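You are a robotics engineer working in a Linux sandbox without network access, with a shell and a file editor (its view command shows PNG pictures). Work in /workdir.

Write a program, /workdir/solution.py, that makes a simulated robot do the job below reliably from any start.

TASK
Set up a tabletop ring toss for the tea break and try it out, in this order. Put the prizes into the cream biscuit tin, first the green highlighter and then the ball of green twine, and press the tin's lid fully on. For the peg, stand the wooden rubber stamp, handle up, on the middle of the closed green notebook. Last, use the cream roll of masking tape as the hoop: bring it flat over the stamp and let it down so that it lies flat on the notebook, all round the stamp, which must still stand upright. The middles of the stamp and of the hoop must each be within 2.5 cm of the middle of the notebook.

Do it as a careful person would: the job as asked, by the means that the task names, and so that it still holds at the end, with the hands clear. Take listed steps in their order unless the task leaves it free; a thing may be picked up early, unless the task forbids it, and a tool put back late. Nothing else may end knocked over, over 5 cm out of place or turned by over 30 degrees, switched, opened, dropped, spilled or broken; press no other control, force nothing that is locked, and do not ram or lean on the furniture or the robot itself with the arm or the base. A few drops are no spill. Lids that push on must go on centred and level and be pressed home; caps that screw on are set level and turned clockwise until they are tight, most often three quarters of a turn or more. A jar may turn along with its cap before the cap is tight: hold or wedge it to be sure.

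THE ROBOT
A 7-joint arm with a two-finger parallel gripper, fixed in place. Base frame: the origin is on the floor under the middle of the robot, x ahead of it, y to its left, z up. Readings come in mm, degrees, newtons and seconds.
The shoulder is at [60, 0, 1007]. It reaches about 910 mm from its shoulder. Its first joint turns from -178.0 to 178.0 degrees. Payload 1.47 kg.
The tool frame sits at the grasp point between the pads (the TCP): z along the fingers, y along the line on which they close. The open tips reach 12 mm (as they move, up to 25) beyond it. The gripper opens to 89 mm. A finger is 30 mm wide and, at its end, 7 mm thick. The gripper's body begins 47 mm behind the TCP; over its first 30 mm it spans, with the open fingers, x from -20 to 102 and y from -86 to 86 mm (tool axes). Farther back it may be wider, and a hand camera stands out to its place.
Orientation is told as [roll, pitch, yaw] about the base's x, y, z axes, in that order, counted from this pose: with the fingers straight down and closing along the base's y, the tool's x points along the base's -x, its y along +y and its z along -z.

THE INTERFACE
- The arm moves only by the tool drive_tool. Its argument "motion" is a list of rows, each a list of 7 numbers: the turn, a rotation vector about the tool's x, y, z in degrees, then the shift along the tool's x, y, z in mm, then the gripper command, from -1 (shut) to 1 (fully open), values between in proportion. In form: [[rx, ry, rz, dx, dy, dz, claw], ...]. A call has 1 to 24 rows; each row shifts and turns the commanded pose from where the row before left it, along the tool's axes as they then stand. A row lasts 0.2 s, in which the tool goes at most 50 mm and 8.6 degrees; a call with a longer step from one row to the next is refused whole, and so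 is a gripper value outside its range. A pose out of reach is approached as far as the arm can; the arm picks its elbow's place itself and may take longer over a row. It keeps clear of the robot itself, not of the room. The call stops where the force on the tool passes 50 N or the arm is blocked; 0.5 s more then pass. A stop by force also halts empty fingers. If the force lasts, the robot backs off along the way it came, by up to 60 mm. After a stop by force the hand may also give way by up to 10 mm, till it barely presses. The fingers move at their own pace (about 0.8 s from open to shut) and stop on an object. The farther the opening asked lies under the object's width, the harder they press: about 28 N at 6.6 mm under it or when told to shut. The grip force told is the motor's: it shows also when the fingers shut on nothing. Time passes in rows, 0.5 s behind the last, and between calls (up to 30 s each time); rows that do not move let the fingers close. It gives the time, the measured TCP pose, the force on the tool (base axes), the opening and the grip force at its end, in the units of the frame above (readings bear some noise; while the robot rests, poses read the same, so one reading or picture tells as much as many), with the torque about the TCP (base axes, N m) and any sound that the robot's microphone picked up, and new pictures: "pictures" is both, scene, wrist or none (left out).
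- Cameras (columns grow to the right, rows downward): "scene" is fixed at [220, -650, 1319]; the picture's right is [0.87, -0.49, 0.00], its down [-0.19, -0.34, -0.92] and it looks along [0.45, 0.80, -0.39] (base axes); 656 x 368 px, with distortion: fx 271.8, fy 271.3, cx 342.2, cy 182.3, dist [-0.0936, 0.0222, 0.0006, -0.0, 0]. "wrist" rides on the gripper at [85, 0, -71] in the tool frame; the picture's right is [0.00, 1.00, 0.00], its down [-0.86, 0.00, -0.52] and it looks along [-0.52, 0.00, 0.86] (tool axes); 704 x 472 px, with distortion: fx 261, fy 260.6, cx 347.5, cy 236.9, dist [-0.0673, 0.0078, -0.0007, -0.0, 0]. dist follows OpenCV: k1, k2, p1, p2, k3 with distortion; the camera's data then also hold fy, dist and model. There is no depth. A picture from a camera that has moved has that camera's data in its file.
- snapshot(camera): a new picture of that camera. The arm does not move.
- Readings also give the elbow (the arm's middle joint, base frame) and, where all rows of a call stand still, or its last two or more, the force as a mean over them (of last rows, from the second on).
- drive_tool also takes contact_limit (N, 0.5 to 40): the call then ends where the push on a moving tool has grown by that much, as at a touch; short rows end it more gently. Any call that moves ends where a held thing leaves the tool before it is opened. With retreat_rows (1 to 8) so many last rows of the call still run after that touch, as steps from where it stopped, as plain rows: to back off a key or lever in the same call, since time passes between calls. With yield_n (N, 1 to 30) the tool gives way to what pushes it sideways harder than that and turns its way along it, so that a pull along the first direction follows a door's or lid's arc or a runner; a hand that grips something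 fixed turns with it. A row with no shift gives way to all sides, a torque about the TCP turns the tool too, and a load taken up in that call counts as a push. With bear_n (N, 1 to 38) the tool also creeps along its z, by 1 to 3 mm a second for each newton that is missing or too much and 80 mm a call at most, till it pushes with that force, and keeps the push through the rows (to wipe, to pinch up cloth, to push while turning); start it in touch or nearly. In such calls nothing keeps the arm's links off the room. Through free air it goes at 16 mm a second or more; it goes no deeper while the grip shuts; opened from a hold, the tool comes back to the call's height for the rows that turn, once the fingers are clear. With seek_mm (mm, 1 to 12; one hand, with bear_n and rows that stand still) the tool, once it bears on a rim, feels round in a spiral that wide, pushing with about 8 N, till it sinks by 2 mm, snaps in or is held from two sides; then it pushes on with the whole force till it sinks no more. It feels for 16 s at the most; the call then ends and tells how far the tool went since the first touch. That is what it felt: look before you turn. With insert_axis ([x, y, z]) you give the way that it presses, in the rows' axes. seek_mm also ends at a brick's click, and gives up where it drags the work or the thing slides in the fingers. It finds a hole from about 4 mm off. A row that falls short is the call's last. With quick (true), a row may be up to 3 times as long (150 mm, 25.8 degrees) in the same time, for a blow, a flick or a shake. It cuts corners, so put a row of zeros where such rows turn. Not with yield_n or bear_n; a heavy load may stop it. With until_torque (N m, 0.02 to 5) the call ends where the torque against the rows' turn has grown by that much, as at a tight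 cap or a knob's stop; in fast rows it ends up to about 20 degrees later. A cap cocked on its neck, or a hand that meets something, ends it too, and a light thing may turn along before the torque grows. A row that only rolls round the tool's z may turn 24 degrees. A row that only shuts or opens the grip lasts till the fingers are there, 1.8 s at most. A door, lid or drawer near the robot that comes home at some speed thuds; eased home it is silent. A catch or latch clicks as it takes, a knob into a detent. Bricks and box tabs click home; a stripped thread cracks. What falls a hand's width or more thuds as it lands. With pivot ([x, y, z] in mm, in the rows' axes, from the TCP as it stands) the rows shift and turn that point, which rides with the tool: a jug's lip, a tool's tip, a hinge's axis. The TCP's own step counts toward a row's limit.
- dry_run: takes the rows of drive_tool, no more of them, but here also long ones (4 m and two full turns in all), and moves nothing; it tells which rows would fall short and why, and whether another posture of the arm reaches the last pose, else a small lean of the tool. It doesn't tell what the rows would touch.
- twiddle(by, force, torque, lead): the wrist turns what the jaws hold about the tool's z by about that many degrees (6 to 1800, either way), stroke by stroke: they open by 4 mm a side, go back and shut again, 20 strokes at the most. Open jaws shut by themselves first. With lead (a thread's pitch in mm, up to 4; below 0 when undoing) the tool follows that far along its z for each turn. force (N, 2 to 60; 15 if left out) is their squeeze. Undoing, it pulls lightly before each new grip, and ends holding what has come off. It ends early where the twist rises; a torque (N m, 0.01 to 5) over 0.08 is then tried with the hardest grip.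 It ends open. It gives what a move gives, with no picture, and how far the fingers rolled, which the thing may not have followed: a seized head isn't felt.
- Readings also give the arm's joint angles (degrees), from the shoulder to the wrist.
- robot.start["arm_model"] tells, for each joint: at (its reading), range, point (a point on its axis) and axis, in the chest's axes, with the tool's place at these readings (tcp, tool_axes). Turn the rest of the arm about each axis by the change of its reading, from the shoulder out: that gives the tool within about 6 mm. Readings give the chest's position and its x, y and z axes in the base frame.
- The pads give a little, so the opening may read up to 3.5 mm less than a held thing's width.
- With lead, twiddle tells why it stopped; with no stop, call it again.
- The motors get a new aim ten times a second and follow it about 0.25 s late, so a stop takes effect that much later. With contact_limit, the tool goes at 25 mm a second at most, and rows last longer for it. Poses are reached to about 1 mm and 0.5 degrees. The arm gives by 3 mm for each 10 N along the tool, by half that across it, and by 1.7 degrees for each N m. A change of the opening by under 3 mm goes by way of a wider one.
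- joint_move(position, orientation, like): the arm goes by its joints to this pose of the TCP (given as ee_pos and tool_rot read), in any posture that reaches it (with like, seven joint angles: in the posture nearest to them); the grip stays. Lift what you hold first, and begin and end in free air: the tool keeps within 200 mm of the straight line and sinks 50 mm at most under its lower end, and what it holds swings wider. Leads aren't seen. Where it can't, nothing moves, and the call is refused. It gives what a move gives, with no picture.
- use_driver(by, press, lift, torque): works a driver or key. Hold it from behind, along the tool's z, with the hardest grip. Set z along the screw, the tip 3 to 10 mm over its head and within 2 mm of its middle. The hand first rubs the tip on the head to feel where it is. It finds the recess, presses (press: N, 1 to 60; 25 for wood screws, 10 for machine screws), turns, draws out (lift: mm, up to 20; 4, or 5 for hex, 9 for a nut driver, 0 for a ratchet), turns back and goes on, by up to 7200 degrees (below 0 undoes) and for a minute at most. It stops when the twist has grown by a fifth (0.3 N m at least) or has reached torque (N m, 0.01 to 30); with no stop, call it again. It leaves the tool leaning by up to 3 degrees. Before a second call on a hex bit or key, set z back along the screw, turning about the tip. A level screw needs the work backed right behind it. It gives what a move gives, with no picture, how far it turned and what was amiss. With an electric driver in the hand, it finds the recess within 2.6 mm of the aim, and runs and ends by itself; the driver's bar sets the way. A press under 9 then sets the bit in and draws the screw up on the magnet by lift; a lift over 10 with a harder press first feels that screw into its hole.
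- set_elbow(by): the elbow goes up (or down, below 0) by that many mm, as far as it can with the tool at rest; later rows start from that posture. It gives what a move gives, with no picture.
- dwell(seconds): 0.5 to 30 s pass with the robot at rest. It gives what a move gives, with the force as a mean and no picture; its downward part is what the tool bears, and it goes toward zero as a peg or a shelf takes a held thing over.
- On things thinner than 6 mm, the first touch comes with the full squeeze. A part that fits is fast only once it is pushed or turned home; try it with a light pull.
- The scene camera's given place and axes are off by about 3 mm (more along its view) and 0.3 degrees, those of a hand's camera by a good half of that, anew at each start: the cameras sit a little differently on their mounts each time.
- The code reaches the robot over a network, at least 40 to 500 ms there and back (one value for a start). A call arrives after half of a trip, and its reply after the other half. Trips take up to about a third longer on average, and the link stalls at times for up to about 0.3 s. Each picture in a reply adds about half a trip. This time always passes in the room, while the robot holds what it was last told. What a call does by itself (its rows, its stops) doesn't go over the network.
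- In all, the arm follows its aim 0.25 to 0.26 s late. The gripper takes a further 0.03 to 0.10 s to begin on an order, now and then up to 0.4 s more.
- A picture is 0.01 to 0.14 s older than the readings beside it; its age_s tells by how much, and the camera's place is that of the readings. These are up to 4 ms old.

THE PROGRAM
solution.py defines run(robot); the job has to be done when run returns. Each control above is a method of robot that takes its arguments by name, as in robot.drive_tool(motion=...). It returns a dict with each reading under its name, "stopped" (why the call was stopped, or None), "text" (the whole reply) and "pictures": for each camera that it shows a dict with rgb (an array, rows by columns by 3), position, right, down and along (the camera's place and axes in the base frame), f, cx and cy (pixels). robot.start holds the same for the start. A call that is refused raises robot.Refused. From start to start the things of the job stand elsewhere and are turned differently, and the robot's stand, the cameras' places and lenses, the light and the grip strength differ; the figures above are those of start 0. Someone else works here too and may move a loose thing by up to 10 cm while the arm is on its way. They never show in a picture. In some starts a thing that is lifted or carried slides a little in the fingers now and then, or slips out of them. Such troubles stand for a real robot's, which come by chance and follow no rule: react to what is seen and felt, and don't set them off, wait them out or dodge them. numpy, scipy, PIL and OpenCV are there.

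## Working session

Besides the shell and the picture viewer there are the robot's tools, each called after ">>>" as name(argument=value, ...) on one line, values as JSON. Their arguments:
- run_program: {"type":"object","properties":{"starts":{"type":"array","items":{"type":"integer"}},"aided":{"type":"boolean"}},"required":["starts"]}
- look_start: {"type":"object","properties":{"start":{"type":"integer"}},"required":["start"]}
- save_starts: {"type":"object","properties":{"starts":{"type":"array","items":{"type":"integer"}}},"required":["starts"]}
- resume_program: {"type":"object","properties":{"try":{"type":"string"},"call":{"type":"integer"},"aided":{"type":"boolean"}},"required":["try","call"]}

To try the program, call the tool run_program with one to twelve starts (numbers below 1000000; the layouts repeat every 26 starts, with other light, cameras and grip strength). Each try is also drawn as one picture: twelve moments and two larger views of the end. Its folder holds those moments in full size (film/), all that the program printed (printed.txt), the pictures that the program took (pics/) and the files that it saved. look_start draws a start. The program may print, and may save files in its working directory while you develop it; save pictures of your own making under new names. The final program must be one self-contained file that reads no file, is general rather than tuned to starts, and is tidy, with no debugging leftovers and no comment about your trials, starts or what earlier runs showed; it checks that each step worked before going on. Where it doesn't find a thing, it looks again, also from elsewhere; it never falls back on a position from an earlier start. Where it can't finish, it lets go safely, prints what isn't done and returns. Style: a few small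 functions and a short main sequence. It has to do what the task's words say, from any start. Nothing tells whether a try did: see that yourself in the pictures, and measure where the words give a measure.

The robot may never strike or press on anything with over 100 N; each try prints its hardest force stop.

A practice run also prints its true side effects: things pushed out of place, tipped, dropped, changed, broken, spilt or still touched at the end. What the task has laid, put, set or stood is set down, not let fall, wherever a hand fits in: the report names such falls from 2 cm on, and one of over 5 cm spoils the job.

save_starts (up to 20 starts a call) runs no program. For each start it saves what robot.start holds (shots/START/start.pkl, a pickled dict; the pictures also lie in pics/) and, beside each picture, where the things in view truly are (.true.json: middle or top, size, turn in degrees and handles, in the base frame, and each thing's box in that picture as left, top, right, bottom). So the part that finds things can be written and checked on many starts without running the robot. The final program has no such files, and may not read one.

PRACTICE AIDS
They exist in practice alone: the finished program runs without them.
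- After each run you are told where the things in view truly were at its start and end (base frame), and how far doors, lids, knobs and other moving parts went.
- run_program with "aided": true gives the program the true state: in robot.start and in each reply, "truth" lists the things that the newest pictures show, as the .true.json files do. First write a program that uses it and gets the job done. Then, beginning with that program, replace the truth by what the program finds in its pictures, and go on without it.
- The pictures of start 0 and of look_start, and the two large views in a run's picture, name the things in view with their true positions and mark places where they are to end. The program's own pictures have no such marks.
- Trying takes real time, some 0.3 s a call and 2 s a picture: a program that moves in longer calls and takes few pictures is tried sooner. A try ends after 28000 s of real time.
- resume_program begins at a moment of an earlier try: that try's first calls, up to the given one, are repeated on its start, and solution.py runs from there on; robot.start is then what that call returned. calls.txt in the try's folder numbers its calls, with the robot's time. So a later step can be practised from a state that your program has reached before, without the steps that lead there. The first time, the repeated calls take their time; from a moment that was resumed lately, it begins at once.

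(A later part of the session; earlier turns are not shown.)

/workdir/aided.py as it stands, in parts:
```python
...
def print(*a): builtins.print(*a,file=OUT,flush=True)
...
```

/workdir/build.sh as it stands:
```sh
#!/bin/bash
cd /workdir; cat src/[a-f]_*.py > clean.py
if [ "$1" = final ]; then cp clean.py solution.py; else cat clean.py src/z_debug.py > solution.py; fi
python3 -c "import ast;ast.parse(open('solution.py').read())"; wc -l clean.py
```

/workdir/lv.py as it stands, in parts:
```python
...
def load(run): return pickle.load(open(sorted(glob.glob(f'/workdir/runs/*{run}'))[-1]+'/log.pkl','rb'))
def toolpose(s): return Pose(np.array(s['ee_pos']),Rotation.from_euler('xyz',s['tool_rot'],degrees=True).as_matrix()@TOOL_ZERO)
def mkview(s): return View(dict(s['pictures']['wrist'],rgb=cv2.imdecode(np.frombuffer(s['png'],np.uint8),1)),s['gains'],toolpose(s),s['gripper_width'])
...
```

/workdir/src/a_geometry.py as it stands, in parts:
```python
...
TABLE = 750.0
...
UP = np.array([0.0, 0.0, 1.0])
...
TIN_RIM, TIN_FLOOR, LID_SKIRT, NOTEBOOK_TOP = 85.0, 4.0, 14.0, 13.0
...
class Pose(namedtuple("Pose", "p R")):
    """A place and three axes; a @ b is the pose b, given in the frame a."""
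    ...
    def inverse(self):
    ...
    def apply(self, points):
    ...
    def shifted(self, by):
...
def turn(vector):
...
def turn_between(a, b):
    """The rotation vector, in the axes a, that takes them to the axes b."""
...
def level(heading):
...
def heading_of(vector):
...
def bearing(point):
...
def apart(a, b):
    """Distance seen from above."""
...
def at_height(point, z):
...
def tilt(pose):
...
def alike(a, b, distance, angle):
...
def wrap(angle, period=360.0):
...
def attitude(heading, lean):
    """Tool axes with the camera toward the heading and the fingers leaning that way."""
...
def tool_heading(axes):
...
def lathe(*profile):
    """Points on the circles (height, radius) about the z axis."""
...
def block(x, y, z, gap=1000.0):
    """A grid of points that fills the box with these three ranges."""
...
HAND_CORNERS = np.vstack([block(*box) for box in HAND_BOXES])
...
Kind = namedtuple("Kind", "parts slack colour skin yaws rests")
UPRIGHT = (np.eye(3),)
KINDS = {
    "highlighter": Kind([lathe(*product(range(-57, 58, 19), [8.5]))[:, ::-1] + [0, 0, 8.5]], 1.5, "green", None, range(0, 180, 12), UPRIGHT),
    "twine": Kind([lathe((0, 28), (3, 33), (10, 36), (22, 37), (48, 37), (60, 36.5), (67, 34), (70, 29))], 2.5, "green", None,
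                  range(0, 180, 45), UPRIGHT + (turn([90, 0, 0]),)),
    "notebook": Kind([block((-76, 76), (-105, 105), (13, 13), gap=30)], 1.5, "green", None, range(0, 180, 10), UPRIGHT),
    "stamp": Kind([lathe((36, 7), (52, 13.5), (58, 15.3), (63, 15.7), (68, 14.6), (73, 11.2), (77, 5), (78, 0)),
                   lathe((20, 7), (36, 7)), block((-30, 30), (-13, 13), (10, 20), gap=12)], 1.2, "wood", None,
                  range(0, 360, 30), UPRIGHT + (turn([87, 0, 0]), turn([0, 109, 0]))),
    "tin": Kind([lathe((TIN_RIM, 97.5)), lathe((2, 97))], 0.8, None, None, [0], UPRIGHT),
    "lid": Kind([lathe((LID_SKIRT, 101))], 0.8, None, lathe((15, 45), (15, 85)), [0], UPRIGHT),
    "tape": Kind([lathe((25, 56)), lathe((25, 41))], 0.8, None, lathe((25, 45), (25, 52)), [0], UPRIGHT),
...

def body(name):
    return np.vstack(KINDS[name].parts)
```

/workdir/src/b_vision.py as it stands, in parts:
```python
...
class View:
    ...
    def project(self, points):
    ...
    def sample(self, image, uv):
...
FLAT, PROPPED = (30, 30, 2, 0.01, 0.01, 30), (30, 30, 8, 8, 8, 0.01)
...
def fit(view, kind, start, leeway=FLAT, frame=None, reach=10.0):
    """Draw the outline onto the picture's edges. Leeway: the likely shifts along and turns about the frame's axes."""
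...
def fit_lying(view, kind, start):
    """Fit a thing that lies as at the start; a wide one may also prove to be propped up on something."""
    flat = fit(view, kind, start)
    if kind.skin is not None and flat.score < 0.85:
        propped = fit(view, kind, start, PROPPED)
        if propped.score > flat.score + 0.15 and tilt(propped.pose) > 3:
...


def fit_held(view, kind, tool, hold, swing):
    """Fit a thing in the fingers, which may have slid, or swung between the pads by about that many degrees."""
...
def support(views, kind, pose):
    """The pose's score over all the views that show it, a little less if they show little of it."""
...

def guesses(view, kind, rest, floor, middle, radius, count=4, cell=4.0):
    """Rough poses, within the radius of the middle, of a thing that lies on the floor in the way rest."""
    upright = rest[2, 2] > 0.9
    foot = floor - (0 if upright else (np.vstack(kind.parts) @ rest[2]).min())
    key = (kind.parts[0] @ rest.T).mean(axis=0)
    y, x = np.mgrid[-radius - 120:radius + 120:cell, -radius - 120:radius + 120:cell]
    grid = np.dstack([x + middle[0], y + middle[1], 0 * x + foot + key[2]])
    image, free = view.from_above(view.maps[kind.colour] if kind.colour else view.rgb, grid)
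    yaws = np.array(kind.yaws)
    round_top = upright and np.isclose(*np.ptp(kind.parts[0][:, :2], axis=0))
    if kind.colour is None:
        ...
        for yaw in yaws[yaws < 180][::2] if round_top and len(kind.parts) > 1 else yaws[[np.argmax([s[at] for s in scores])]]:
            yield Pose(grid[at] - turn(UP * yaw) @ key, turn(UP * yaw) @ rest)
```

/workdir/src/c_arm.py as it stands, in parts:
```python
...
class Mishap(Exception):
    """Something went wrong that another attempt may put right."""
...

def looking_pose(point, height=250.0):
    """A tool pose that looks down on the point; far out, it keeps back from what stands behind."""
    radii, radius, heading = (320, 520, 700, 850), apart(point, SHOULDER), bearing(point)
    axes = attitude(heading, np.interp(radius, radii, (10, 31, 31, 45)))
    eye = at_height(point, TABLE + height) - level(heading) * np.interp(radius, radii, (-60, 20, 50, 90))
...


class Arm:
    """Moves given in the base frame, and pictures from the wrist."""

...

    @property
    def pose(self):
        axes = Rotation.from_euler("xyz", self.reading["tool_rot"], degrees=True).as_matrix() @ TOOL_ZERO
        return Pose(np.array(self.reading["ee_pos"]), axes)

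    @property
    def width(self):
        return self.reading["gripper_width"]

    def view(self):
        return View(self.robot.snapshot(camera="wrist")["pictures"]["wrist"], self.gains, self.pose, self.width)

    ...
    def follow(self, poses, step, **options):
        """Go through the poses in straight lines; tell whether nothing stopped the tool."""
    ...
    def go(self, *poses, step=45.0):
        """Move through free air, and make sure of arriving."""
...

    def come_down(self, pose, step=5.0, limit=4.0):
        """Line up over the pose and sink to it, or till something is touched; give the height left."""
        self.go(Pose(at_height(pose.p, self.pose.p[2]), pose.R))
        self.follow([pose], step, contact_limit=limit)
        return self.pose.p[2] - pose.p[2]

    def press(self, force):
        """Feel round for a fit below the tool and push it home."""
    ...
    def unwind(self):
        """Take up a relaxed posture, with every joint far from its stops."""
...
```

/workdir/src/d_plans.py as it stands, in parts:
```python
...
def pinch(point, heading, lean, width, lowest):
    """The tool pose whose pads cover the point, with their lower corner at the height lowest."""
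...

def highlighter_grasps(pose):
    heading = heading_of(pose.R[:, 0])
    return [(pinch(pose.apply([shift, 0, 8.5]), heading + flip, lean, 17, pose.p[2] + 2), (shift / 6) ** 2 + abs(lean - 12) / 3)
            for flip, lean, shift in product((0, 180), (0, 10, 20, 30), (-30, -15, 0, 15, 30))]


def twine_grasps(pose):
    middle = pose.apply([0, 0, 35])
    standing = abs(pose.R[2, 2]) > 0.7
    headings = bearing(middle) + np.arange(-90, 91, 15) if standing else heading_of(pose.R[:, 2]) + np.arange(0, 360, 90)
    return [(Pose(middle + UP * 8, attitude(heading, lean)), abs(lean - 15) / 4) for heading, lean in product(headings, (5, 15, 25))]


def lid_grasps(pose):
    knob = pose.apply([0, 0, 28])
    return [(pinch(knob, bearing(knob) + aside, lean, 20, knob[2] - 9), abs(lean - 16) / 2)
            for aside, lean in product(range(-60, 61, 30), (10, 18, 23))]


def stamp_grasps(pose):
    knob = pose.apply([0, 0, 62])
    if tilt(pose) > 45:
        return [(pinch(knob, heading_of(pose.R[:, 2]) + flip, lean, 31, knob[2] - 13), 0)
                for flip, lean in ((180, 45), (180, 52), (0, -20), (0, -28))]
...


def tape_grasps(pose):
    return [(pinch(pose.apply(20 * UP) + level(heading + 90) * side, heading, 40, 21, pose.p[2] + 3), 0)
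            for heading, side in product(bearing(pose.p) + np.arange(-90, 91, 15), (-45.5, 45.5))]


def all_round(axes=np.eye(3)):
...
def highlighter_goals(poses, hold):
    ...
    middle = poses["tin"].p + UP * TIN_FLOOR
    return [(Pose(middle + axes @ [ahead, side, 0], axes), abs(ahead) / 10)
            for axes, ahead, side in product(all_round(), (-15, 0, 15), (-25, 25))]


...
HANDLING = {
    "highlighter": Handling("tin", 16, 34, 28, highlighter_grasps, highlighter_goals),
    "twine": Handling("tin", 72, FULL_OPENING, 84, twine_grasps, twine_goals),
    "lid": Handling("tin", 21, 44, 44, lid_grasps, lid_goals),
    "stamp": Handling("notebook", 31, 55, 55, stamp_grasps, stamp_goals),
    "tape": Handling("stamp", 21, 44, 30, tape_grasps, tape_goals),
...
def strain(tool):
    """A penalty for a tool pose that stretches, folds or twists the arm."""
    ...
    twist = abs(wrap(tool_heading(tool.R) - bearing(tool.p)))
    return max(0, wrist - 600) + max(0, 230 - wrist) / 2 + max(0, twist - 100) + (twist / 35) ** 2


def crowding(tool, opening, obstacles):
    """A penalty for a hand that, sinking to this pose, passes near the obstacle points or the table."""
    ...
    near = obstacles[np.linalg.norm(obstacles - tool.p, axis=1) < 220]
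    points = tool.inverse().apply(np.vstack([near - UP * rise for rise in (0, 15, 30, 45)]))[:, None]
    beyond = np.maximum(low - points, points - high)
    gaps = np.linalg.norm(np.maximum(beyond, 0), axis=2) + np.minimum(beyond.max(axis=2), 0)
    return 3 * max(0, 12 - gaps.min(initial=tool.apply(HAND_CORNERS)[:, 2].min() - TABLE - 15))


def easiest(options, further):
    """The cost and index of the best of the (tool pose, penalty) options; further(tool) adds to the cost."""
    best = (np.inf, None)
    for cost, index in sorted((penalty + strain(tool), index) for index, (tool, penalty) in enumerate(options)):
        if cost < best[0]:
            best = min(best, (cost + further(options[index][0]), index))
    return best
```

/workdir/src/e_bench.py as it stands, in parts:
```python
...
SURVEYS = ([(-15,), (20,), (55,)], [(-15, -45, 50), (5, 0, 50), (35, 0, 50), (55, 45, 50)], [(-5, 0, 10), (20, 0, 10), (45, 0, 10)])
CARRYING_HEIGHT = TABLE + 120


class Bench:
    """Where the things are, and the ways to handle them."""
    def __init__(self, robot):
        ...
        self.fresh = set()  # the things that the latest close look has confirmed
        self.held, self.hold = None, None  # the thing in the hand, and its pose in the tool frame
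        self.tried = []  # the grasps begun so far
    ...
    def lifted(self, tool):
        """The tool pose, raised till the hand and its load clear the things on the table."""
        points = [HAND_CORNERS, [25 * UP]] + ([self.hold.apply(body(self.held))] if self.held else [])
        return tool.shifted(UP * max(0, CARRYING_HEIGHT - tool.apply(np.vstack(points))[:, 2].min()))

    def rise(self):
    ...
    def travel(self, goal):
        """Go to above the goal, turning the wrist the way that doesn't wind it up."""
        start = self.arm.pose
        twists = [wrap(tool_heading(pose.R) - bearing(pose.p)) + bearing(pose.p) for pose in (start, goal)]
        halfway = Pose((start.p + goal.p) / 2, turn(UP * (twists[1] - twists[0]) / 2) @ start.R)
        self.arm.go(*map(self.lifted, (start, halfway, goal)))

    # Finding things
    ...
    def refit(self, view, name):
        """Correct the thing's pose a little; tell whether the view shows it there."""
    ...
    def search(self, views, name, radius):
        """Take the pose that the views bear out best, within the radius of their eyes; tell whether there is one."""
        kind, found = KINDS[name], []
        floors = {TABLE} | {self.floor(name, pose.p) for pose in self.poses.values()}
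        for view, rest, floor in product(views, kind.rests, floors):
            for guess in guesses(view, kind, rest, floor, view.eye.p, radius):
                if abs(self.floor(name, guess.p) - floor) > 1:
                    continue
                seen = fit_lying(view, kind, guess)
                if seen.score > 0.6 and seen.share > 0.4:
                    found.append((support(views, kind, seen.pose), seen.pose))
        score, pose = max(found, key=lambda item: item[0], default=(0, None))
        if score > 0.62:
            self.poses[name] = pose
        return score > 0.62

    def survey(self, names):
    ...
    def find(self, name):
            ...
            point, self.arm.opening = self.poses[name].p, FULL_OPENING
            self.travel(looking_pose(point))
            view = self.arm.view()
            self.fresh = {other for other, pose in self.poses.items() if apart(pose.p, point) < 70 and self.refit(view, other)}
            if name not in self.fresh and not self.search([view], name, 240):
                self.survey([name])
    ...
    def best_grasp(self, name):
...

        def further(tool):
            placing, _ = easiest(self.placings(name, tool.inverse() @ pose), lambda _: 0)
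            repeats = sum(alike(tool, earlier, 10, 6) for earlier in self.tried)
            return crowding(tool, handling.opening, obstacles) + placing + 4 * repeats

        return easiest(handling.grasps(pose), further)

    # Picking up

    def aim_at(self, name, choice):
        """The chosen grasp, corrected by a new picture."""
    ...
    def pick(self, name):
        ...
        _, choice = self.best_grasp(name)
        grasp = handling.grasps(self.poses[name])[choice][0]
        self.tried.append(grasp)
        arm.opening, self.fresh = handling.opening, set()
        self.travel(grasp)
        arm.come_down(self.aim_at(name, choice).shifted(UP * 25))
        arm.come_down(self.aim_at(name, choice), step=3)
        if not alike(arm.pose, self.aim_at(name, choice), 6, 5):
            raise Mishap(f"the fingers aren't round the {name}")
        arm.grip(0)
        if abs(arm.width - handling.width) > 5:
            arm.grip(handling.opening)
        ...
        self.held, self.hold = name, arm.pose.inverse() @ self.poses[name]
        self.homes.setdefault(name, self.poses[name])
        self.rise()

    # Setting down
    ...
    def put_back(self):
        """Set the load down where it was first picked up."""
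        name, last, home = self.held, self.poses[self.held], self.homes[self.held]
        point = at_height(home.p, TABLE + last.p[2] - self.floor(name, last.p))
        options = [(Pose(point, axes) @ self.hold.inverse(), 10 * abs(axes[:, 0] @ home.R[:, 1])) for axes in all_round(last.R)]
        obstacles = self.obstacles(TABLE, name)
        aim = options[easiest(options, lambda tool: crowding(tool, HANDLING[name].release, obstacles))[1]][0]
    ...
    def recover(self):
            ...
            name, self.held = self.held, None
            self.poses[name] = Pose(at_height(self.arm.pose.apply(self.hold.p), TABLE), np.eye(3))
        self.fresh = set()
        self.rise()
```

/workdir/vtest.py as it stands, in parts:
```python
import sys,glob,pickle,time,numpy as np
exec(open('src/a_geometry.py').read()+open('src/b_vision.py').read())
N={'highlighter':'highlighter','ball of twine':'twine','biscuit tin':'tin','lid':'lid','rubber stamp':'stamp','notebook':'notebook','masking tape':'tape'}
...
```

```bash
cd /workdir && cp -r src src_v014 && python3 - <<'E'
import re
def sub(path, *pairs):
    s=open(path).read()
    for a,b in pairs:
        assert s.count(a)==1,(path,a,s.count(a))
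        s=s.replace(a,b)
    open(path,'w').write(s)

sub('src/a_geometry.py',
('''    "highlighter": Kind([lathe(*product(range(-57, 58, 19), [8.5]))[:, ::-1] + [0, 0, 8.5]], 1.5, "green", None, range(0, 180, 12), UPRIGHT),
''','''    "highlighter": Kind([lathe(*product(range(-57, 58, 19), [8.5]))[:, ::-1] + [0, 0, 8.5]], 1.5, "green", None,
                        range(0, 180, 12), UPRIGHT),
'''),
('''    "stamp": Kind([lathe((36, 7), (52, 13.5), (58, 15.3), (63, 15.7), (68, 14.6), (73, 11.2), (77, 5), (78, 0)),
                   lathe((20, 7), (36, 7)), block((-30, 30), (-13, 13), (10, 20), gap=12)], 1.2, "wood", None,
                  range(0, 360, 30), UPRIGHT + (turn([87, 0, 0]), turn([0, 109, 0]))),
''','''    "stamp": Kind([lathe((36, 6.8), (46, 10.5), (52, 13.2), (57, 15), (61, 15.4), (66, 14.7), (70, 12.8), (76, 5), (78, 0)),
                   lathe((18, 8), (36, 6.8)), block((-30, 30), (-14, 14), (6, 18), gap=12)], 1.2, "wood", None,
                  range(0, 360, 30), UPRIGHT + (turn([90, 0, 0]), turn([0, 109, 0]))),
'''),
('''def body(name):
    return np.vstack(KINDS[name].parts)
''','''def body(name):
    return np.vstack(KINDS[name].parts)


def toppled(axes):
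    return axes[2, 2] < 0.4


def foot_height(kind, rest):
    """How far the thing's origin is above the floor on which it lies in this way."""
    return -(np.vstack(kind.parts) @ rest[2]).min() if toppled(rest) else 0.0
'''))

sub('src/b_vision.py',
('''    flat = fit(view, kind, start)
    if kind.skin is not None and flat.score < 0.85:
''','''    if kind.skin is not None and tilt(start) > 3:
        return fit(view, kind, start, PROPPED)
    flat = fit(view, kind, start)
    if kind.skin is not None and flat.score < 0.85:
'''),
('''def guesses(view, kind, rest, floor, middle, radius, count=4, cell=4.0):
    """Rough poses, within the radius of the middle, of a thing that lies on the floor in the way rest."""
    upright = rest[2, 2] > 0.9
    foot = floor - (0 if upright else (np.vstack(kind.parts) @ rest[2]).min())
''','''def guesses(view, kind, rest, floor, radius, count=4, cell=4.0):
    """Rough poses, within the radius of the camera, of a thing that lies on the floor in the way rest."""
'''),
('''np.dstack([x + middle[0], y + middle[1], 0 * x + foot + key[2]])''','''np.dstack([x, y, 0 * x]) + at_height(view.eye.p, floor + foot_height(kind, rest) + key[2])'''),
('''round_top = upright and np''','''round_top = not toppled(rest) and np'''),
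('''            yield Pose(grid[at] - turn(UP * yaw) @ key, turn(UP * yaw) @ rest)
''','''            yield Pose(grid[at] - turn(UP * yaw) @ key, turn(UP * yaw) @ rest)


def propped_guesses(view, kind, floor, radius, count=12):
    """Rough poses, within the radius of the camera, of a cream disc or ring that has only one edge on the floor."""
    rim, found = kind.parts[0][::4], []
    size = rim[0, 0]
    y, x = np.mgrid[-radius:radius:size / 10, -radius:radius:size / 10]
    for slope, heading in product((12, 24, 36, 48), range(0, 360, 30)):
        rest = turn(level(heading) * slope)
        grid = np.dstack([x, y, 0 * x]) + at_height(view.eye.p, floor + size * np.sin(np.radians(slope)))
        inside, outside = (sum(view.sample(view.maps["cream"], view.project(grid + point))
                               for point in rim * [scale, scale, 1] @ rest.T) for scale in (0.88, 1.15))
        at = np.unravel_index(np.argmax(inside - outside), x.shape)
        found.append(((inside - outside)[at], Pose(grid[at], rest)))
    return [pose for _, pose in sorted(found, key=lambda item: -item[0])[:count]]
'''))

sub('src/c_arm.py',
('''def looking_pose(point, height=250.0):''','''def looking_pose(point, height):'''),
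('''    axes = attitude(heading, np.interp(radius, radii, (10, 31, 31, 45)))''','''    axes = attitude(heading, np.interp(radius, radii, (5, 18, 31, 45)))'''),
('''    def come_down(self, pose, step=5.0, limit=4.0):
        """Line up over the pose and sink to it, or till something is touched; give the height left."""
        self.go(Pose(at_height(pose.p, self.pose.p[2]), pose.R))
        self.follow([pose], step, contact_limit=limit)
        return self.pose.p[2] - pose.p[2]
''','''    def come_down(self, pose, step=5.0, limit=4.0, axis=UP):
        """Line up over the pose and sink to it along the axis, or till something is touched; give the way left."""
        self.go(pose.shifted(axis * (axis @ (self.pose.p - pose.p))))
        self.follow([pose], step, contact_limit=limit)
        return axis @ (self.pose.p - pose.p)
'''),
('''    def view(self):
''','''    @property
    def wound_up(self):
        joints = self.reading["joint angles"]
        return max(abs(joints[2]), abs(joints[4]), abs(joints[6])) > 80 or joints[5] < 0

    def view(self):
'''))

sub('src/d_plans.py',
('''(shift / 6) ** 2 + abs(lean - 12) / 3)
            for flip, lean, shift in product((0, 180), (0, 10, 20, 30), (-30, -15, 0, 15, 30))]''',
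 '''abs(shift) / 3 + abs(lean - 12) / 3)
            for flip, lean, shift in product((0, 180), (-10, 0, 10, 20, 30), range(-45, 46, 15))]'''),
('''    standing = abs(pose.R[2, 2]) > 0.7
    headings = bearing(middle) + np.arange(-90, 91, 15) if standing else heading_of(pose.R[:, 2]) + np.arange(0, 360, 90)
    return [(Pose(middle + UP * 8, attitude(heading, lean)), abs(lean - 15) / 4) for heading, lean in product(headings, (5, 15, 25))]
''','''    headings = heading_of(pose.R[:, 2]) + np.arange(0, 360, 90) if toppled(pose.R) else bearing(middle) + np.arange(-120, 121, 15)
    return [(Pose(middle + UP * height, attitude(heading, lean)), abs(lean - 15) / 4 + height - 8)
            for heading, lean, height in product(headings, (-15, -5, 5, 15, 25), (8, 16))]
'''),
('''    knob = pose.apply([0, 0, 28])
    return [(pinch(knob, bearing(knob) + aside, lean, 20, knob[2] - 9), abs(lean - 16) / 2)
            for aside, lean in product(range(-60, 61, 30), (10, 18, 23))]
''','''    return [(pose @ pinch(28 * UP, outward(pose) + aside, lean, 20, 19), abs(lean - 16) / 2)
            for aside, lean in product(range(-90, 91, 30), (-10, 0, 10, 18, 23))]
'''),
('''    if tilt(pose) > 45:
''','''    if toppled(pose.R):
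'''),
('''    return [(pinch(pose.apply(20 * UP) + level(heading + 90) * side, heading, 40, 21, pose.p[2] + 3), 0)
            for heading, side in product(bearing(pose.p) + np.arange(-90, 91, 15), (-45.5, 45.5))]
''','''    return [(pose @ pinch(20 * UP + level(heading + 90) * side, heading, 40, 21, 3), 0)
            for heading, side in product(outward(pose) + np.arange(-120, 121, 15), (-45.5, 45.5))]
'''),
('''def highlighter_grasps(pose):
''','''def outward(pose):
    """The heading away from the robot, in the thing's own frame."""
    return heading_of(level(bearing(pose.p)) @ pose.R)


def highlighter_grasps(pose):
'''),
('''    return max(0, wrist - 600) + max(0, 230 - wrist) / 2 + max(0, twist - 100) + (twist / 35) ** 2
''','''    slant = np.degrees(np.arccos(np.clip(-tool.R[2, 2], -1, 1)))
    return max(0, wrist - 600) + max(0, 230 - wrist) / 2 + max(0, twist - 100) + (twist / 35) ** 2 + max(0, slant - 50) / 2
'''),
('''for rise in (0, 15, 30, 45)]''','''for rise in range(0, 76, 15)]'''),
('''def easiest(options, further):
    """The cost and index of the best of the (tool pose, penalty) options; further(tool) adds to the cost."""
    best = (np.inf, None)
    for cost, index in sorted((penalty + strain(tool), index) for index, (tool, penalty) in enumerate(options)):
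        if cost < best[0]:
            best = min(best, (cost + further(options[index][0]), index))
    return best
''','''def easiest(options, *extras):
    """The cost and index of the best of the (tool pose, penalty) options; each extra(tool) adds to the cost."""
    best = (np.inf, None)
    for cost, index in sorted((penalty + strain(tool), index) for index, (tool, penalty) in enumerate(options)):
        for extra in extras:
            if cost < best[0]:
                cost += extra(options[index][0])
        best = min(best, (cost, index))
    return best
'''))

sub('src/e_bench.py',
('''CARRYING_HEIGHT = TABLE + 120
''','''EMPTY_HEIGHT, LOADED_HEIGHT = TABLE + 120, TABLE + 45  # the least heights at which the hand moves about
'''),
('''        self.held, self.hold = None, None''','''        self.fallen = set()  # the things that lie where they fell
        self.held, self.hold = None, None'''),
('''        points = [HAND_CORNERS, [25 * UP]] + ([self.hold.apply(body(self.held))] if self.held else [])
        return tool.shifted(UP * max(0, CARRYING_HEIGHT - tool.apply(np.vstack(points))[:, 2].min()))
''','''        points = tool.apply(np.vstack([HAND_CORNERS, [25 * UP]] + ([self.hold.apply(body(self.held))] if self.held else [])))
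        lift = max(0, (LOADED_HEIGHT if self.held else EMPTY_HEIGHT) - points[:, 2].min())
        for name in self.poses.keys() - {self.held}:
            thing = self.poses[name].apply(body(name))
            middle = thing.mean(axis=0)
            near = apart(points.T, middle) < apart(thing.T, middle).max() + 45
            lift = max(lift, thing[:, 2].max() + 28 - points[near, 2].min(initial=np.inf))
        return tool.shifted(UP * lift)
'''),
('''        """Go to above the goal, turning the wrist the way that doesn't wind it up."""
        start = self.arm.pose
        twists = [wrap(tool_heading(pose.R) - bearing(pose.p)) + bearing(pose.p) for pose in (start, goal)]
        halfway = Pose((start.p + goal.p) / 2, turn(UP * (twists[1] - twists[0]) / 2) @ start.R)
        self.arm.go(*map(self.lifted, (start, halfway, goal)))
''','''        """Go to above the goal, over whatever lies on the way."""
        self.arm.go(*map(self.lifted, route(self.lifted(self.arm.pose), self.lifted(goal))))
'''),
('''        kind, found = KINDS[name], []
        floors = {TABLE} | {self.floor(name, pose.p) for pose in self.poses.values()}
        for view, rest, floor in product(views, kind.rests, floors):
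            for guess in guesses(view, kind, rest, floor, view.eye.p, radius):
                if abs(self.floor(name, guess.p) - floor) > 1:
                    continue
                seen = fit_lying(view, kind, guess)
                if seen.score > 0.6 and seen.share > 0.4:
                    found.append((support(views, kind, seen.pose), seen.pose))
        score, pose = max(found, key=lambda item: item[0], default=(0, None))
        if score > 0.62:
            self.poses[name] = pose
        return score > 0.62
''','''        kind = KINDS[name]
        floors = {TABLE} | {self.floor(name, pose.p) for pose in self.poses.values()}
        seen = [fit_lying(view, kind, guess) for view, rest, floor in product(views, kind.rests, floors)
                for guess in guesses(view, kind, rest, floor, radius) if abs(self.floor(name, guess.p) - floor) < 1]
        if kind.skin is not None and name in self.homes and not any(each.score > 0.85 for each in seen):
            seen += [fit_lying(view, kind, guess) for view, floor in product(views, floors)
                     for guess in propped_guesses(view, kind, floor, min(radius, 350))]
        score, pose = max(((support(views, kind, each.pose), each.pose) for each in seen if each.score > 0.6 and each.share > 0.4),
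                          key=lambda item: item[0], default=(0, None))
        if score > 0.62:
            self.poses[name] = pose
        return score > 0.62
'''),
('''            self.travel(looking_pose(point))
            view = self.arm.view()
            self.fresh = {other for other, pose in self.poses.items() if apart(pose.p, point) < 70 and self.refit(view, other)}
''','''            self.travel(looking_pose(point, 320 if self.fallen else 250))
            view = self.arm.view()
            self.fresh = {other for other, pose in self.poses.items() if apart(pose.p, point) < 70 and self.refit(view, other)}
            for other in self.fallen - self.fresh - {name}:
                self.search([view], other, 240)
'''),
('''
        def further(tool):
            placing, _ = easiest(self.placings(name, tool.inverse() @ pose), lambda _: 0)
            repeats = sum(alike(tool, earlier, 10, 6) for earlier in self.tried)
            return crowding(tool, handling.opening, obstacles) + placing + 4 * repeats

        return easiest(handling.grasps(pose), further)
''','''        return easiest(handling.grasps(pose),
                       lambda tool: 4 * sum(alike(tool, earlier, 10, 6) for earlier in self.tried),
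                       lambda tool: crowding(tool, handling.opening, obstacles),
                       lambda tool: self.best_placing(name, tool.inverse() @ pose)[0])
'''),
('''        grasp = handling.grasps(self.poses[name])[choice][0]
        self.tried.append(grasp)
        arm.opening, self.fresh = handling.opening, set()
        self.travel(grasp)
        arm.come_down(self.aim_at(name, choice).shifted(UP * 25))
        arm.come_down(self.aim_at(name, choice), step=3)
''','''        grasp = handling.grasps(self.poses[name])[choice][0]
        axis = UP if toppled(self.poses[name].R) else self.poses[name].R[:, 2]
        self.tried.append(grasp)
        arm.opening, self.fresh = handling.opening, set()
        if arm.wound_up:
            arm.unwind()
        self.travel(grasp)
        arm.come_down(self.aim_at(name, choice).shifted(axis * 25), axis=axis)
        arm.come_down(self.aim_at(name, choice), step=3, axis=axis)
'''),
('''        self.homes.setdefault(name, self.poses[name])
''','''        self.homes.setdefault(name, self.poses[name])
        self.fallen.discard(name)
'''),
('''        name, last, home = self.held, self.poses[self.held], self.homes[self.held]
        point = at_height(home.p, TABLE + last.p[2] - self.floor(name, last.p))
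        options = [(Pose(point, axes) @ self.hold.inverse(), 10 * abs(axes[:, 0] @ home.R[:, 1])) for axes in all_round(last.R)]
''','''        name, home = self.held, self.homes[self.held]
        rest = self.poses[name].R if toppled(self.poses[name].R) else np.eye(3)
        point = at_height(home.p, TABLE + foot_height(KINDS[name], rest))
        options = [(Pose(point, axes) @ self.hold.inverse(), 10 * abs(axes[:, 0] @ home.R[:, 1])) for axes in all_round(rest)]
'''),
('''            self.poses[name] = Pose(at_height(self.arm.pose.apply(self.hold.p), TABLE), np.eye(3))
        self.fresh = set()
        self.rise()
''','''            point = self.arm.pose.apply(self.hold.p)
            self.poses[name] = Pose(at_height(point, self.floor(name, point)), np.eye(3))
            self.fallen.add(name)
        self.fresh = set()
        self.rise()
        self.arm.unwind()
'''))

sub('src/c_arm.py',('''class Arm:
''','''def route(start, goal):
    """Poses along the straight line between these two, turning the way that doesn't wind up the wrist."""
    first, last = (wrap(tool_heading(pose.R) - bearing(pose.p)) + bearing(pose.p) for pose in (start, goal))
    rest = turn_between(turn(UP * (last - first)) @ start.R, goal.R)
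    count = int(max(np.linalg.norm(goal.p - start.p) / 40, np.hypot(last - first, np.linalg.norm(rest)) / 7.5)) + 1
    return [Pose(start.p + (goal.p - start.p) * part, turn(UP * (last - first) * part) @ start.R @ turn(rest * part))
            for part in np.linspace(0, 1, count + 1)]


class Arm:
'''))
E
cat > src/f_steps.py <<'E'


# ---------------------------------------------------------------- the job

def move(bench, name, in_place):
    """Set the thing down on its base unless that has been done; tell whether it is seen there afterwards."""
    def seen_in_place():
        bench.find(HANDLING[name].base)
        bench.find(name)
        return in_place(bench.poses[name], bench.poses)

    if seen_in_place() and name not in bench.fallen:
        return True
    bench.pick(name)
    bench.place()
    return seen_in_place()


def in_tin(pose, poses):
    return apart(pose.p, poses["tin"].p) < 80 and pose.p[2] < TABLE + 45


def on_middle(pose, poses, tolerance=12):
    return apart(pose.p, poses["notebook"].p) < tolerance and tilt(pose) < 4


def round_stamp(pose, poses):
    return apart(pose.p, poses["stamp"].p) < 20 and on_middle(pose, poses, 20) and on_middle(poses["stamp"], poses, 20)


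def stow_highlighter(bench):
    return move(bench, "highlighter", in_tin)


def stow_twine(bench):
    return ("twine" in bench.fallen or stow_highlighter(bench)) and move(bench, "twine", in_tin)


def close_tin(bench):
    arm = bench.arm
    if "lid" not in bench.fallen:
        bench.find("tin")
    bench.find("lid")
    bench.pick("lid")
    aim = bench.bring()
    bench.touch_down(aim)
    arm.heard_snap = False
    for force in (20, 30):
        arm.press(force)
        bench.check_load()
        if arm.heard_snap or arm.pose.p[2] > aim.p[2] + 5 or tilt(arm.pose @ bench.hold) > 3:
            break
    if not (arm.heard_snap or abs(arm.pose.p[2] - aim.p[2]) < 3 and tilt(arm.pose @ bench.hold) < 2):
        raise Mishap("the lid doesn't go home")
    bench.let_go(Pose(at_height(arm.pose.apply(bench.hold.p), TABLE + TIN_RIM - LID_SKIRT), np.eye(3)))
    return True


def stand_stamp(bench):
    return move(bench, "stamp", on_middle)


def ring_stamp(bench):
    """Lay the tape round the stamp; if that has been upset, take the tape away and stand it up again."""
    bench.find("notebook")
    if "stamp" in bench.fresh and on_middle(bench.poses["stamp"], bench.poses, 16):
        return move(bench, "tape", round_stamp)
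    bench.find("tape")
    if "tape" in bench.homes and apart(bench.poses["tape"].p, bench.homes["tape"].p) > 30:
        bench.pick("tape")
        bench.put_back()
    return stand_stamp(bench) and move(bench, "tape", round_stamp)


STEPS = {
    "put the highlighter into the tin": stow_highlighter,
    "put the twine into the tin": stow_twine,
    "press the lid on": close_tin,
    "stand the stamp on the notebook": stand_stamp,
    "lay the tape round the stamp": ring_stamp,
}


def persist(bench, step, attempts=15):
    """Try the step till it is seen to have worked; tell whether it did."""
    for _ in range(attempts):
        try:
            if step(bench):
                return True
        except (Mishap, bench.arm.robot.Refused) as mishap:
            print("Trying again:", mishap)
            try:
                bench.recover()
            except Mishap:
                bench.arm.unwind()
    return False


def run(robot):
    bench = Bench(robot)
    bench.arm.unwind()
    to_do = list(STEPS)
    while to_do and persist(bench, STEPS[to_do[0]]):
        to_do.pop(0)
    print("Not done: " + "; ".join(to_do) if to_do else "The ring toss is set up and tried out.")
E
./build.sh; cat plantest.py
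```

```text
981 clean.py
import time,tools
exec(open('clean.py').read())
N={'highlighter':'highlighter','ball of twine':'twine','biscuit tin':'tin','lid':'lid','rubber stamp':'stamp','notebook':'notebook','masking tape':'tape'}
for i in range(26):
    s,T=tools.load(i); b=Bench.__new__(Bench); b.tried=[]; b.poses={N[n]:Pose(at_height(t['centre'],TABLE),turn(UP*t['yaw'])) for n,t in T.items() if n in N}
    b.poses.setdefault('lid',Pose(np.array([400.,-900,750]),np.eye(3)))
    if len(b.poses)<7: print(i,'missing',set(KINDS)-set(b.poses)); continue
    out=f'{i:2}'; t0=time.time()
    for n,h in HANDLING.items():
        c,k=b.best_grasp(n); g=h.grasps(b.poses[n])[k][0]; hold=g.inverse()@b.poses[n]; c2,k2=b.best_placing(n,hold); p=b.placings(n,hold)[k2][0]
        b.poses[n]=p@hold; out+=f" | {n[:4]} {c:3.0f}/{c2:3.0f} l{np.degrees(np.arcsin(g.R[2,0])):3.0f} h{wrap(tool_heading(g.R)-bearing(g.p)):4.0f},{wrap(tool_heading(p.R)-bearing(p.p)):4.0f}"
    print(out,f'{time.time()-t0:.1f}s')
```

```bash
cd /workdir && cat > dbg8.py <<'E'
from lv import *
import time
L=load('015_start42')
for i in (22,24,25):
    v=mkview(L[i][1]); K=KINDS['lid']
    for floor in (750,821):
        t=time.time(); G=propped_guesses(v,K,floor,240 if i==22 else 350); t1=time.time()-t
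        S=sorted([fit_lying(v,K,g) for g in G],key=lambda s:-s.score)
        print(i,floor,'%.1f %.1f'%(t1,time.time()-t),[(round(s.score,2),round(s.share,2),s.pose.apply([0,0,17]).round().tolist(),round(tilt(s.pose))) for s in S[:4]])
E
python3 dbg8.py
```

```text
22 750 0.4 0.7 [(0.98, 0.72, [603.0, 223.0, 809.0], 26), (0.88, 0.83, [604.0, 213.0, 811.0], 24), (0.85, 0.83, [604.0, 214.0, 811.0], 24), (0.84, 0.84, [604.0, 214.0, 811.0], 24)]
22 821 0.4 0.7 [(0.48, 0.08, [625.0, 203.0, 907.0], 49), (0.33, 0.76, [593.0, 204.0, 855.0], 16), (0.29, 0.24, [601.0, 208.0, 897.0], 28), (0.29, 0.79, [600.0, 137.0, 867.0], 22)]
24 750 0.7 0.9 [(1.0, 1.0, [602.0, 212.0, 813.0], 24), (1.0, 1.0, [602.0, 219.0, 812.0], 27), (0.99, 1.0, [602.0, 212.0, 813.0], 24), (0.99, 1.0, [603.0, 222.0, 809.0], 27)]
24 821 0.7 0.9 [(0.55, 1.0, [604.0, 170.0, 875.0], 27), (0.47, 1.0, [564.0, 154.0, 893.0], 33), (0.42, 1.0, [599.0, 153.0, 863.0], 14), (0.33, 0.75, [308.0, -412.0, 858.0], 11)]
25 750 0.7 0.9 [(1.0, 1.0, [603.0, 214.0, 805.0], 24), (1.0, 1.0, [604.0, 195.0, 802.0], 33), (1.0, 1.0, [604.0, 195.0, 803.0], 33), (0.99, 1.0, [603.0, 214.0, 805.0], 24)]
25 821 0.7 0.9 [(0.58, 1.0, [604.0, 199.0, 856.0], 20), (0.57, 1.0, [604.0, 198.0, 854.0], 18), (0.56, 1.0, [603.0, 200.0, 874.0], 26), (0.53, 0.71, [313.0, 415.0, 858.0], 14)]
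```

```bash
cd /workdir && cat > dbg8.py <<'E'
from lv import *
import time
K0=KINDS['lid']; K1=K0._replace(parts=[lathe((LID_SKIRT,101),(1,101))]); K2=K0._replace(parts=[lathe((LID_SKIRT,100.5),(0,100.5))])
L=load('015_start42')
for i in (22,24,25):
    v=mkview(L[i][1]); G=propped_guesses(v,K0,750,240 if i==22 else 350)
    for K in (K1,):
        S=sorted([fit_lying(v,K,g) for g in G],key=lambda s:-s.score)
        print(i,[(round(s.score,2),s.pose.apply([0,0,17]).round().tolist(),round(tilt(s.pose))) for s in S[:6]])
res={}
for d in sorted(glob.glob('runs/01[45]_*')):
    for t,s in pickle.load(open(d+'/log.pkl','rb')):
        for f in s['fits']:
            if f[0]=='lid' and f[3]>0.45:
                v=mkview(s); p=Pose(f[1],f[2])
                for n,K in (('top',K0),('sil',K1),('sil2',K2)):
                    r=fit_held(v,K,toolpose(s),toolpose(s).inverse()@p,8) if 'check_load' in t else fit(v,K,p)
                    res.setdefault((t.split('>')[-1],n),[]).append([r.score,apart(r.pose.p,p.p),r.pose.p[2]-p.p[2],tilt(r.pose)])
for k,a in sorted(res.items()): a=np.array(a); print(k,len(a),'score',a[:,0].mean().round(2),a[:,0].min().round(2),'dxy',a[:,1].mean().round(1),a[:,1].max().round(1),'dz',a[:,2].mean().round(1),'tilt',a[:,3].mean().round(1),a[:,3].max().round(1))
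E
python3 dbg8.py; python3 plantest.py
```

```text
22 [(1.0, [601.0, 218.0, 813.0], 27), (1.0, [601.0, 218.0, 813.0], 27), (1.0, [601.0, 218.0, 813.0], 27), (1.0, [601.0, 218.0, 814.0], 27), (1.0, [601.0, 218.0, 813.0], 27), (1.0, [601.0, 218.0, 813.0], 27)]
24 [(1.0, [602.0, 221.0, 809.0], 27), (1.0, [603.0, 222.0, 807.0], 27), (1.0, [603.0, 223.0, 806.0], 26), (0.99, [602.0, 221.0, 809.0], 27), (0.99, [603.0, 223.0, 806.0], 26), (0.99, [602.0, 220.0, 809.0], 27)]
25 [(0.99, [603.0, 217.0, 806.0], 26), (0.99, [603.0, 216.0, 806.0], 26), (0.99, [603.0, 216.0, 805.0], 26), (0.99, [602.0, 217.0, 809.0], 27), (0.99, [601.0, 217.0, 812.0], 28), (0.99, [602.0, 217.0, 809.0], 27)]
('aim_at', 'sil') 60 score 0.99 0.86 dxy 0.0 0.1 dz -1.2 tilt 0.0 0.0
('aim_at', 'sil2') 60 score 0.99 0.89 dxy 0.3 0.3 dz -0.4 tilt 0.0 0.0
('aim_at', 'top') 60 score 0.99 0.86 dxy 0.0 0.1 dz -1.2 tilt 0.0 0.0
('check_load', 'sil') 36 score 0.97 0.9 dxy 0.1 0.9 dz 0.0 tilt 0.6 5.9
('check_load', 'sil2') 36 score 0.97 0.91 dxy 0.3 1.0 dz 0.6 tilt 0.6 5.9
('check_load', 'top') 36 score 0.97 0.9 dxy 0.1 0.9 dz 0.0 tilt 0.6 5.9
('find', 'sil') 20 score 1.0 1.0 dxy 0.0 0.1 dz -2.0 tilt 0.0 0.0
('find', 'sil2') 20 score 1.0 1.0 dxy 0.2 0.2 dz -0.9 tilt 0.0 0.0
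('find', 'top') 20 score 1.0 1.0 dxy 0.0 0.1 dz -2.0 tilt 0.0 0.0
 0 | high  14/ 11 l 10 h -58,   4 | twin  13/  5 l 15 h   0, -78 | lid 191/  0 l 23 h   0,  -3 | stam   2/  2 l 30 h   0,  41 | tape   1/  1 l 40 h   5, -29 8.4s
 1 | high  12/ 11 l 10 h -26,  -6 | twin  14/  6 l 15 h   0,  72 | lid   1/  0 l 18 h   0,  -4 | stam   3/  3 l 30 h   0,  42 | tape   1/  1 l 40 h   4, -39 17.5s
 2 | high  13/ 11 l 10 h -35,   9 | twin  13/ 10 l 25 h   0,  94 | lid 191/  0 l 23 h   0,  -2 | stam   6/  2 l 30 h  30, -34 | tape   1/  1 l 40 h   4,  40 20.4s
 3 | high  12/ 11 l 10 h -18,  -9 | twin  14/ 14 l 15 h   0, -94 | lid 191/  0 l 23 h   0,  -2 | stam   4/  2 l 40 h   0,  38 | tape   0/  0 l 40 h   5, -23 6.4s
 4 | high  12/ 11 l 10 h -18, -11 | twin  12/  4 l 15 h -30,  68 | lid 191/  0 l 23 h   0,   8 | stam   4/  4 l 30 h   0, -44 | tape   3/  3 l 40 h   6,  61 4.9s
 5 | high  13/ 11 l 10 h -36,   1 | twin  12/  9 l 25 h   0, -83 | lid 191/  0 l 23 h   0,  -6 | stam   3/  3 l 30 h   0,  45 | tape   1/  1 l 40 h   4, -30 6.8s
 6 | high  12/ 11 l 10 h  18, -11 | twin  15/ 15 l 15 h   0, -97 | lid   1/  0 l 18 h   0,  -2 | stam   2/  2 l 30 h   0,  36 | tape   1/  1 l 40 h   4, -27 6.7s
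 7 | high  13/ 11 l 10 h -32,  11 | twin  16/  8 l 15 h   0,  99 | lid 191/  0 l 23 h   0,  -1 | stam   3/  3 l 30 h   0,  50 | tape   1/  1 l 40 h   4, -36 29.0s
 8 | high  16/ 11 l 10 h  72,   0 | twin  14/  6 l 15 h   0, -88 | lid   1/  0 l 18 h   0,  -5 | stam   3/  3 l 30 h   0,  45 | tape   1/  1 l 40 h   4, -30 6.3s
 9 | high  13/ 11 l 10 h -34, -11 | twin  11/ 11 l 15 h   0,  74 | lid 191/  0 l 23 h   0,   7 | stam   3/  3 l 30 h   0,  45 | tape   1/  1 l 40 h   4, -32 3.3s
10 | high  17/ 11 l 10 h -82,  -7 | twin  12/  4 l 15 h   0,  74 | lid 191/  0 l 23 h   0,  -4 | stam   3/  3 l 30 h   0,  41 | tape   1/  1 l 40 h   4, -37 13.4s
11 | high  18/ 11 l 10 h  83,   8 | twin  13/  5 l 15 h   0, -75 | lid   1/  0 l 18 h   0,  -5 | stam   8/  3 l 40 h   0,  35 | tape   2/  2 l 40 h   4, -48 25.3s
12 | high  13/ 11 l 10 h -29,  11 | twin  16/  8 l 15 h   0,  99 | lid 191/  0 l 23 h   0,  -0 | stam   2/  2 l 30 h   0,  28 | tape   1/  1 l 40 h   4, -37 7.6s
13 | high  12/ 11 l 10 h -22,   5 | twin  16/  5 l 15 h  60, -73 | lid   1/  0 l 18 h   0,  -0 | stam   2/  2 l 30 h   0,  34 | tape   2/  2 l 40 h  -4, -45 4.9s
14 | high  49/ 26 l 10 h -26,  -5 | twin  14/  6 l 15 h   0,  82 | lid   1/  0 l 18 h   0,  -6 | stam   1/  1 l 30 h   0,  31 | tape   0/  0 l 40 h   4, -24 5.9s
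15 | high  12/ 11 l 10 h  -9,   1 | twin  14/  6 l 15 h   0, -76 | lid   1/  0 l 18 h   0,  -7 | stam   3/  3 l 30 h   0,  44 | tape   2/  2 l 40 h   4, -40 23.9s
16 | high  12/ 11 l 10 h  14,  -9 | twin  14/ 14 l 15 h   0, -95 | lid 191/  0 l 23 h   0,  -2 | stam   6/  2 l 50 h   0,  39 | tape   1/  1 l 40 h   4, -26 7.4s
17 | high  19/ 15 l 20 h -46,   6 | twin  13/  5 l 15 h   0, -76 | lid 191/  0 l 23 h   0,  -2 | stam   3/  3 l 30 h   0,  43 | tape   1/  1 l 40 h   4, -34 23.2s
18 | high  18/  9 l 10 h -54,  10 | twin  12/  4 l 15 h   0, -70 | lid 191/  0 l 23 h   0,   3 | stam  10/  6 l 30 h  30,  64 | tape   3/  3 l 40 h -21, -60 3.8s
19 | high  13/ 11 l 10 h -31,   6 | twin  13/  5 l 15 h   0, -75 | lid   1/  0 l 18 h   0,  -2 | stam   6/  2 l 30 h  30, -35 | tape   1/  1 l 40 h  -4,  28 27.2s
20 | high  15/ 11 l 10 h -57,   2 | twin  14/  6 l 15 h   0, -87 | lid 191/  0 l 23 h   0,  -5 | stam   7/  5 l 30 h -15, -57 | tape   5/  3 l 40 h  51,  60 9.1s
21 | high  16/ 11 l 10 h  74, -10 | twin  12/  4 l 15 h   0,  72 | lid   1/  0 l 18 h   0,  -7 | stam   3/  3 l 30 h   0,  38 | tape   2/  2 l 40 h   4, -47 11.4s
22 | high  15/ 11 l 10 h -61, -14 | twin  11/  3 l 15 h   0,  64 | lid 191/  0 l 23 h   0,   4 | stam   4/  4 l 30 h   0, -46 | tape   6/  3 l 40 h  65,  56 7.2s
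23 | high  20/ 11 l 10 h -19,  -6 | twin  12/  9 l 25 h -30,  77 | lid 191/  0 l 23 h   0,  -3 | stam   2/  2 l 30 h   0,  37 | tape   1/  1 l 40 h   4, -25 5.9s
24 | high  12/ 11 l 10 h -17,   9 | twin  16/  8 l 15 h   0,  99 | lid 191/  0 l 23 h   0,  -2 | stam   3/  3 l 30 h   0,  39 | tape   1/  1 l 40 h   5, -40 13.6s
25 | high  17/ 11 l 10 h -78,   0 | twin  13/  5 l 15 h   0, -78 | lid 191/  0 l 23 h   0,  -7 | stam   3/  3 l 30 h   0,  48 | tape   2/  2 l 40 h  -4, -46 20.0s
```

```bash
cd /workdir && cat > edit.py <<'E'
def sub(path, *pairs):
    s=open(path).read()
    for a,b in pairs:
        assert s.count(a)==1,(path,a,s.count(a))
        s=s.replace(a,b)
    open(path,'w').write(s)
E
python3 - <<'E'
import sys; sys.path.insert(0,'/workdir')
from edit import sub
sub('src/a_geometry.py',('Kind([lathe((LID_SKIRT, 101))]','Kind([lathe((LID_SKIRT, 100.5), (0, 100.5))]'))
sub('src/b_vision.py',('kind.parts[0][::4], []','kind.parts[0][:60:4], []'))
sub('src/d_plans.py',
('''axes), abs(ahead) / 10)
            for axes, ahead, side in product(all_round(), (-15, 0, 15), (-25, 25))]''',
 '''axes), abs(ahead) / 10 + (25 - abs(side)) / 2)
            for axes, ahead, side in product(all_round(), (-22, -11, 0, 11, 22), (-25, -18, 18, 25))]'''),
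('''    points = tool.inverse().apply(np.vstack([near - UP * rise for rise in range(0, 76, 15)]))[:, None]
''','''    points = np.vstack([near - UP * rise for rise in range(0, 76, 15)])
    points = tool.inverse().apply(points[points[:, 2] > tool.p[2] - 45])[:, None]
'''),
('''    return 3 * max(0, 12 - gaps.min(initial=tool.apply(HAND_CORNERS)[:, 2].min() - TABLE - 15))
''','''    return max(0, 11 - gaps.min(initial=tool.apply(HAND_CORNERS)[:, 2].min() - TABLE - 15)) ** 2 / 2
'''),
('''    """The cost and index of the best of''','''    """The cost and index of about the best of'''),
('''        for extra in extras:
            if cost < best[0]:
                cost += extra(options[index][0])
        best = min(best, (cost, index))
''','''        for extra in extras:
            if cost > best[0] - 2:
                break
            cost += extra(options[index][0])
        else:
            best = min(best, (cost, index))
'''))
E
./build.sh; OMP_NUM_THREADS=1 python3 plantest.py | cut -c1-68,130-200; python3 - <<'E'
import cProfile,pstats,re
src=open('/workdir/plantest.py').read().replace('range(26)','(14,7)')
import os,sys; os.chdir('/workdir'); sys.path.insert(0,'.')
cProfile.run(src,'/tmp/p'); pstats.Stats('/tmp/p').sort_stats('tottime').print_stats(6)
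E
```

```text
984 clean.py
 0 | high   7/  3 l 10 h -58,   4 | twin   8/  8 l 15 h   0, -78 | lape   1/  1 l 40 h   5, -29 1.1s
 1 | high   5/  4 l 10 h -26,  -6 | twin  12/ 12 l 15 h   0,  72 | lape   1/  1 l 40 h   4, -39 3.2s
 2 | high   5/  4 l 10 h -35,   5 | twin   6/  6 l 15 h   0, -80 | lape   1/  1 l 40 h   4,  40 2.3s
 3 | high   5/  4 l 10 h -18,  -5 | twin   6/  6 l 15 h   0,  79 | lape   1/  1 l 40 h  -5, -33 0.6s
 4 | high   4/  3 l 10 h -18, -11 | twin  10/  9 l 15 h  30,  68 | lape   3/  3 l 40 h   6,  61 1.1s
 5 | high   5/  3 l 10 h -36,   1 | twin   6/  6 l 15 h   0, -83 | lape   1/  1 l 40 h   4, -30 0.9s
 6 | high   5/  4 l 10 h  18,  -7 | twin   6/  6 l 15 h   0,  77 | lape   1/  1 l 40 h   4, -27 0.7s
 7 | high   5/  4 l 10 h -32,   6 | twin   8/  8 l 15 h   0, -75 | lape   1/  1 l 40 h   4, -36 3.3s
 8 | high   8/  3 l 10 h  72,   0 | twin   9/  9 l 15 h   0, -88 | lape   1/  1 l 40 h   4, -30 1.0s
 9 | high   5/  3 l 10 h -34, -11 | twin   5/  5 l 15 h   0,  74 | lape   1/  1 l 40 h   4, -32 0.4s
10 | high  10/  3 l 10 h -82,  -7 | twin   8/  8 l 15 h   0,  74 | lape   1/  1 l 40 h   4, -37 1.0s
11 | high  10/  4 l 10 h  83,   8 | twin   7/  7 l 15 h   0, -75 | lape   2/  2 l 40 h   4, -48 2.7s
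12 | high   5/  4 l 10 h -29,   7 | twin   8/  8 l 15 h   0, -75 | lape   1/  1 l 40 h   4, -37 0.9s
13 | high   4/  3 l 10 h -22,   5 | twin  15/ 12 l 15 h -60, -73 | lape   2/  2 l 40 h  -4, -45 1.4s
14 | high  20/  6 l 10 h -26,  -6 | twin  12/  9 l 25 h   0,  82 | lape   0/  0 l 40 h   4, -24 4.0s
15 | high   4/  3 l 10 h  -9,   1 | twin  12/ 12 l 15 h   0, -76 | lape   2/  2 l 40 h   4, -40 5.9s
16 | high   4/  4 l 10 h  14,  -5 | twin   6/  6 l 15 h   0,  79 | lape   1/  1 l 40 h   4, -26 0.7s
17 | high   7/  3 l 10 h -45,   6 | twin   8/  8 l 15 h   0, -76 | lape   1/  1 l 40 h   4, -34 4.3s
18 | high  10/  2 l 10 h -54,  10 | twin   9/  9 l 15 h   0, -70 | lape   3/  3 l 40 h -21, -60 1.3s
19 | high   5/  4 l 10 h -31,   6 | twin   8/  8 l 15 h   0, -75 | lape   0/  0 l 40 h   4, -22 3.4s
20 | high   7/  4 l 10 h -57,   2 | twin  11/ 11 l 15 h   0, -87 | lape   5/  3 l 40 h  51,  60 1.5s
21 | high   9/  4 l 10 h  74, -10 | twin   7/  7 l 15 h   0,  72 | lape   2/  2 l 40 h   4, -47 0.9s
22 | high   7/  4 l 10 h -61,  10 | twin  11/ 11 l 15 h   0, -80 | lape   6/  3 l 40 h  65,  56 1.2s
23 | high   6/  3 l 10 h -19,  -6 | twin   6/  6 l 15 h   0,  77 | lape   1/  1 l 40 h   4, -25 0.6s
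24 | high   5/  4 l 10 h -17,   5 | twin  10/ 10 l 15 h   0, -75 | lape   1/  1 l 40 h   5, -40 4.3s
25 | high   9/  3 l 10 h -78,   0 | twin  11/ 11 l 15 h   0, -78 | lape   2/  2 l 40 h  -4, -46 4.3s
14 | high  20/  6 l 10 h -26,  -6 | twin  12/  9 l 25 h   0,  82 | lid   1/  0 l 18 h   0,  -6 | stam   1/  1 l 30 h   0,  31 | tape   0/  0 l 40 h   4, -24 4.4s
 7 | high   5/  4 l 10 h -32,   6 | twin   8/  8 l 15 h   0, -75 | lid 191/  0 l 23 h   0,  -1 | stam   3/  3 l 30 h   0,  50 | tape   1/  1 l 40 h   4, -36 3.7s
Mon Dec 21 18:00:49 2026    /tmp/p

         1606516 function calls (1582733 primitive calls) in 9.247 seconds

   Ordered by: internal time
   List reduced from 3290 to 6 due to restriction <6>

   ncalls  tottime  percall  cumtime  percall filename:lineno(function)
    15226    3.760    0.000    3.760    0.000 {method 'reduce' of 'numpy.ufunc' objects}
     3034    2.722    0.001    7.183    0.002 <string>:621(crowding)
     6452    0.245    0.000    0.245    0.000 {Rodrigues}
    16328    0.166    0.000    0.175    0.000 <string>:35(apply)
     9192    0.147    0.000    0.328    0.000 <string>:611(strain)
```

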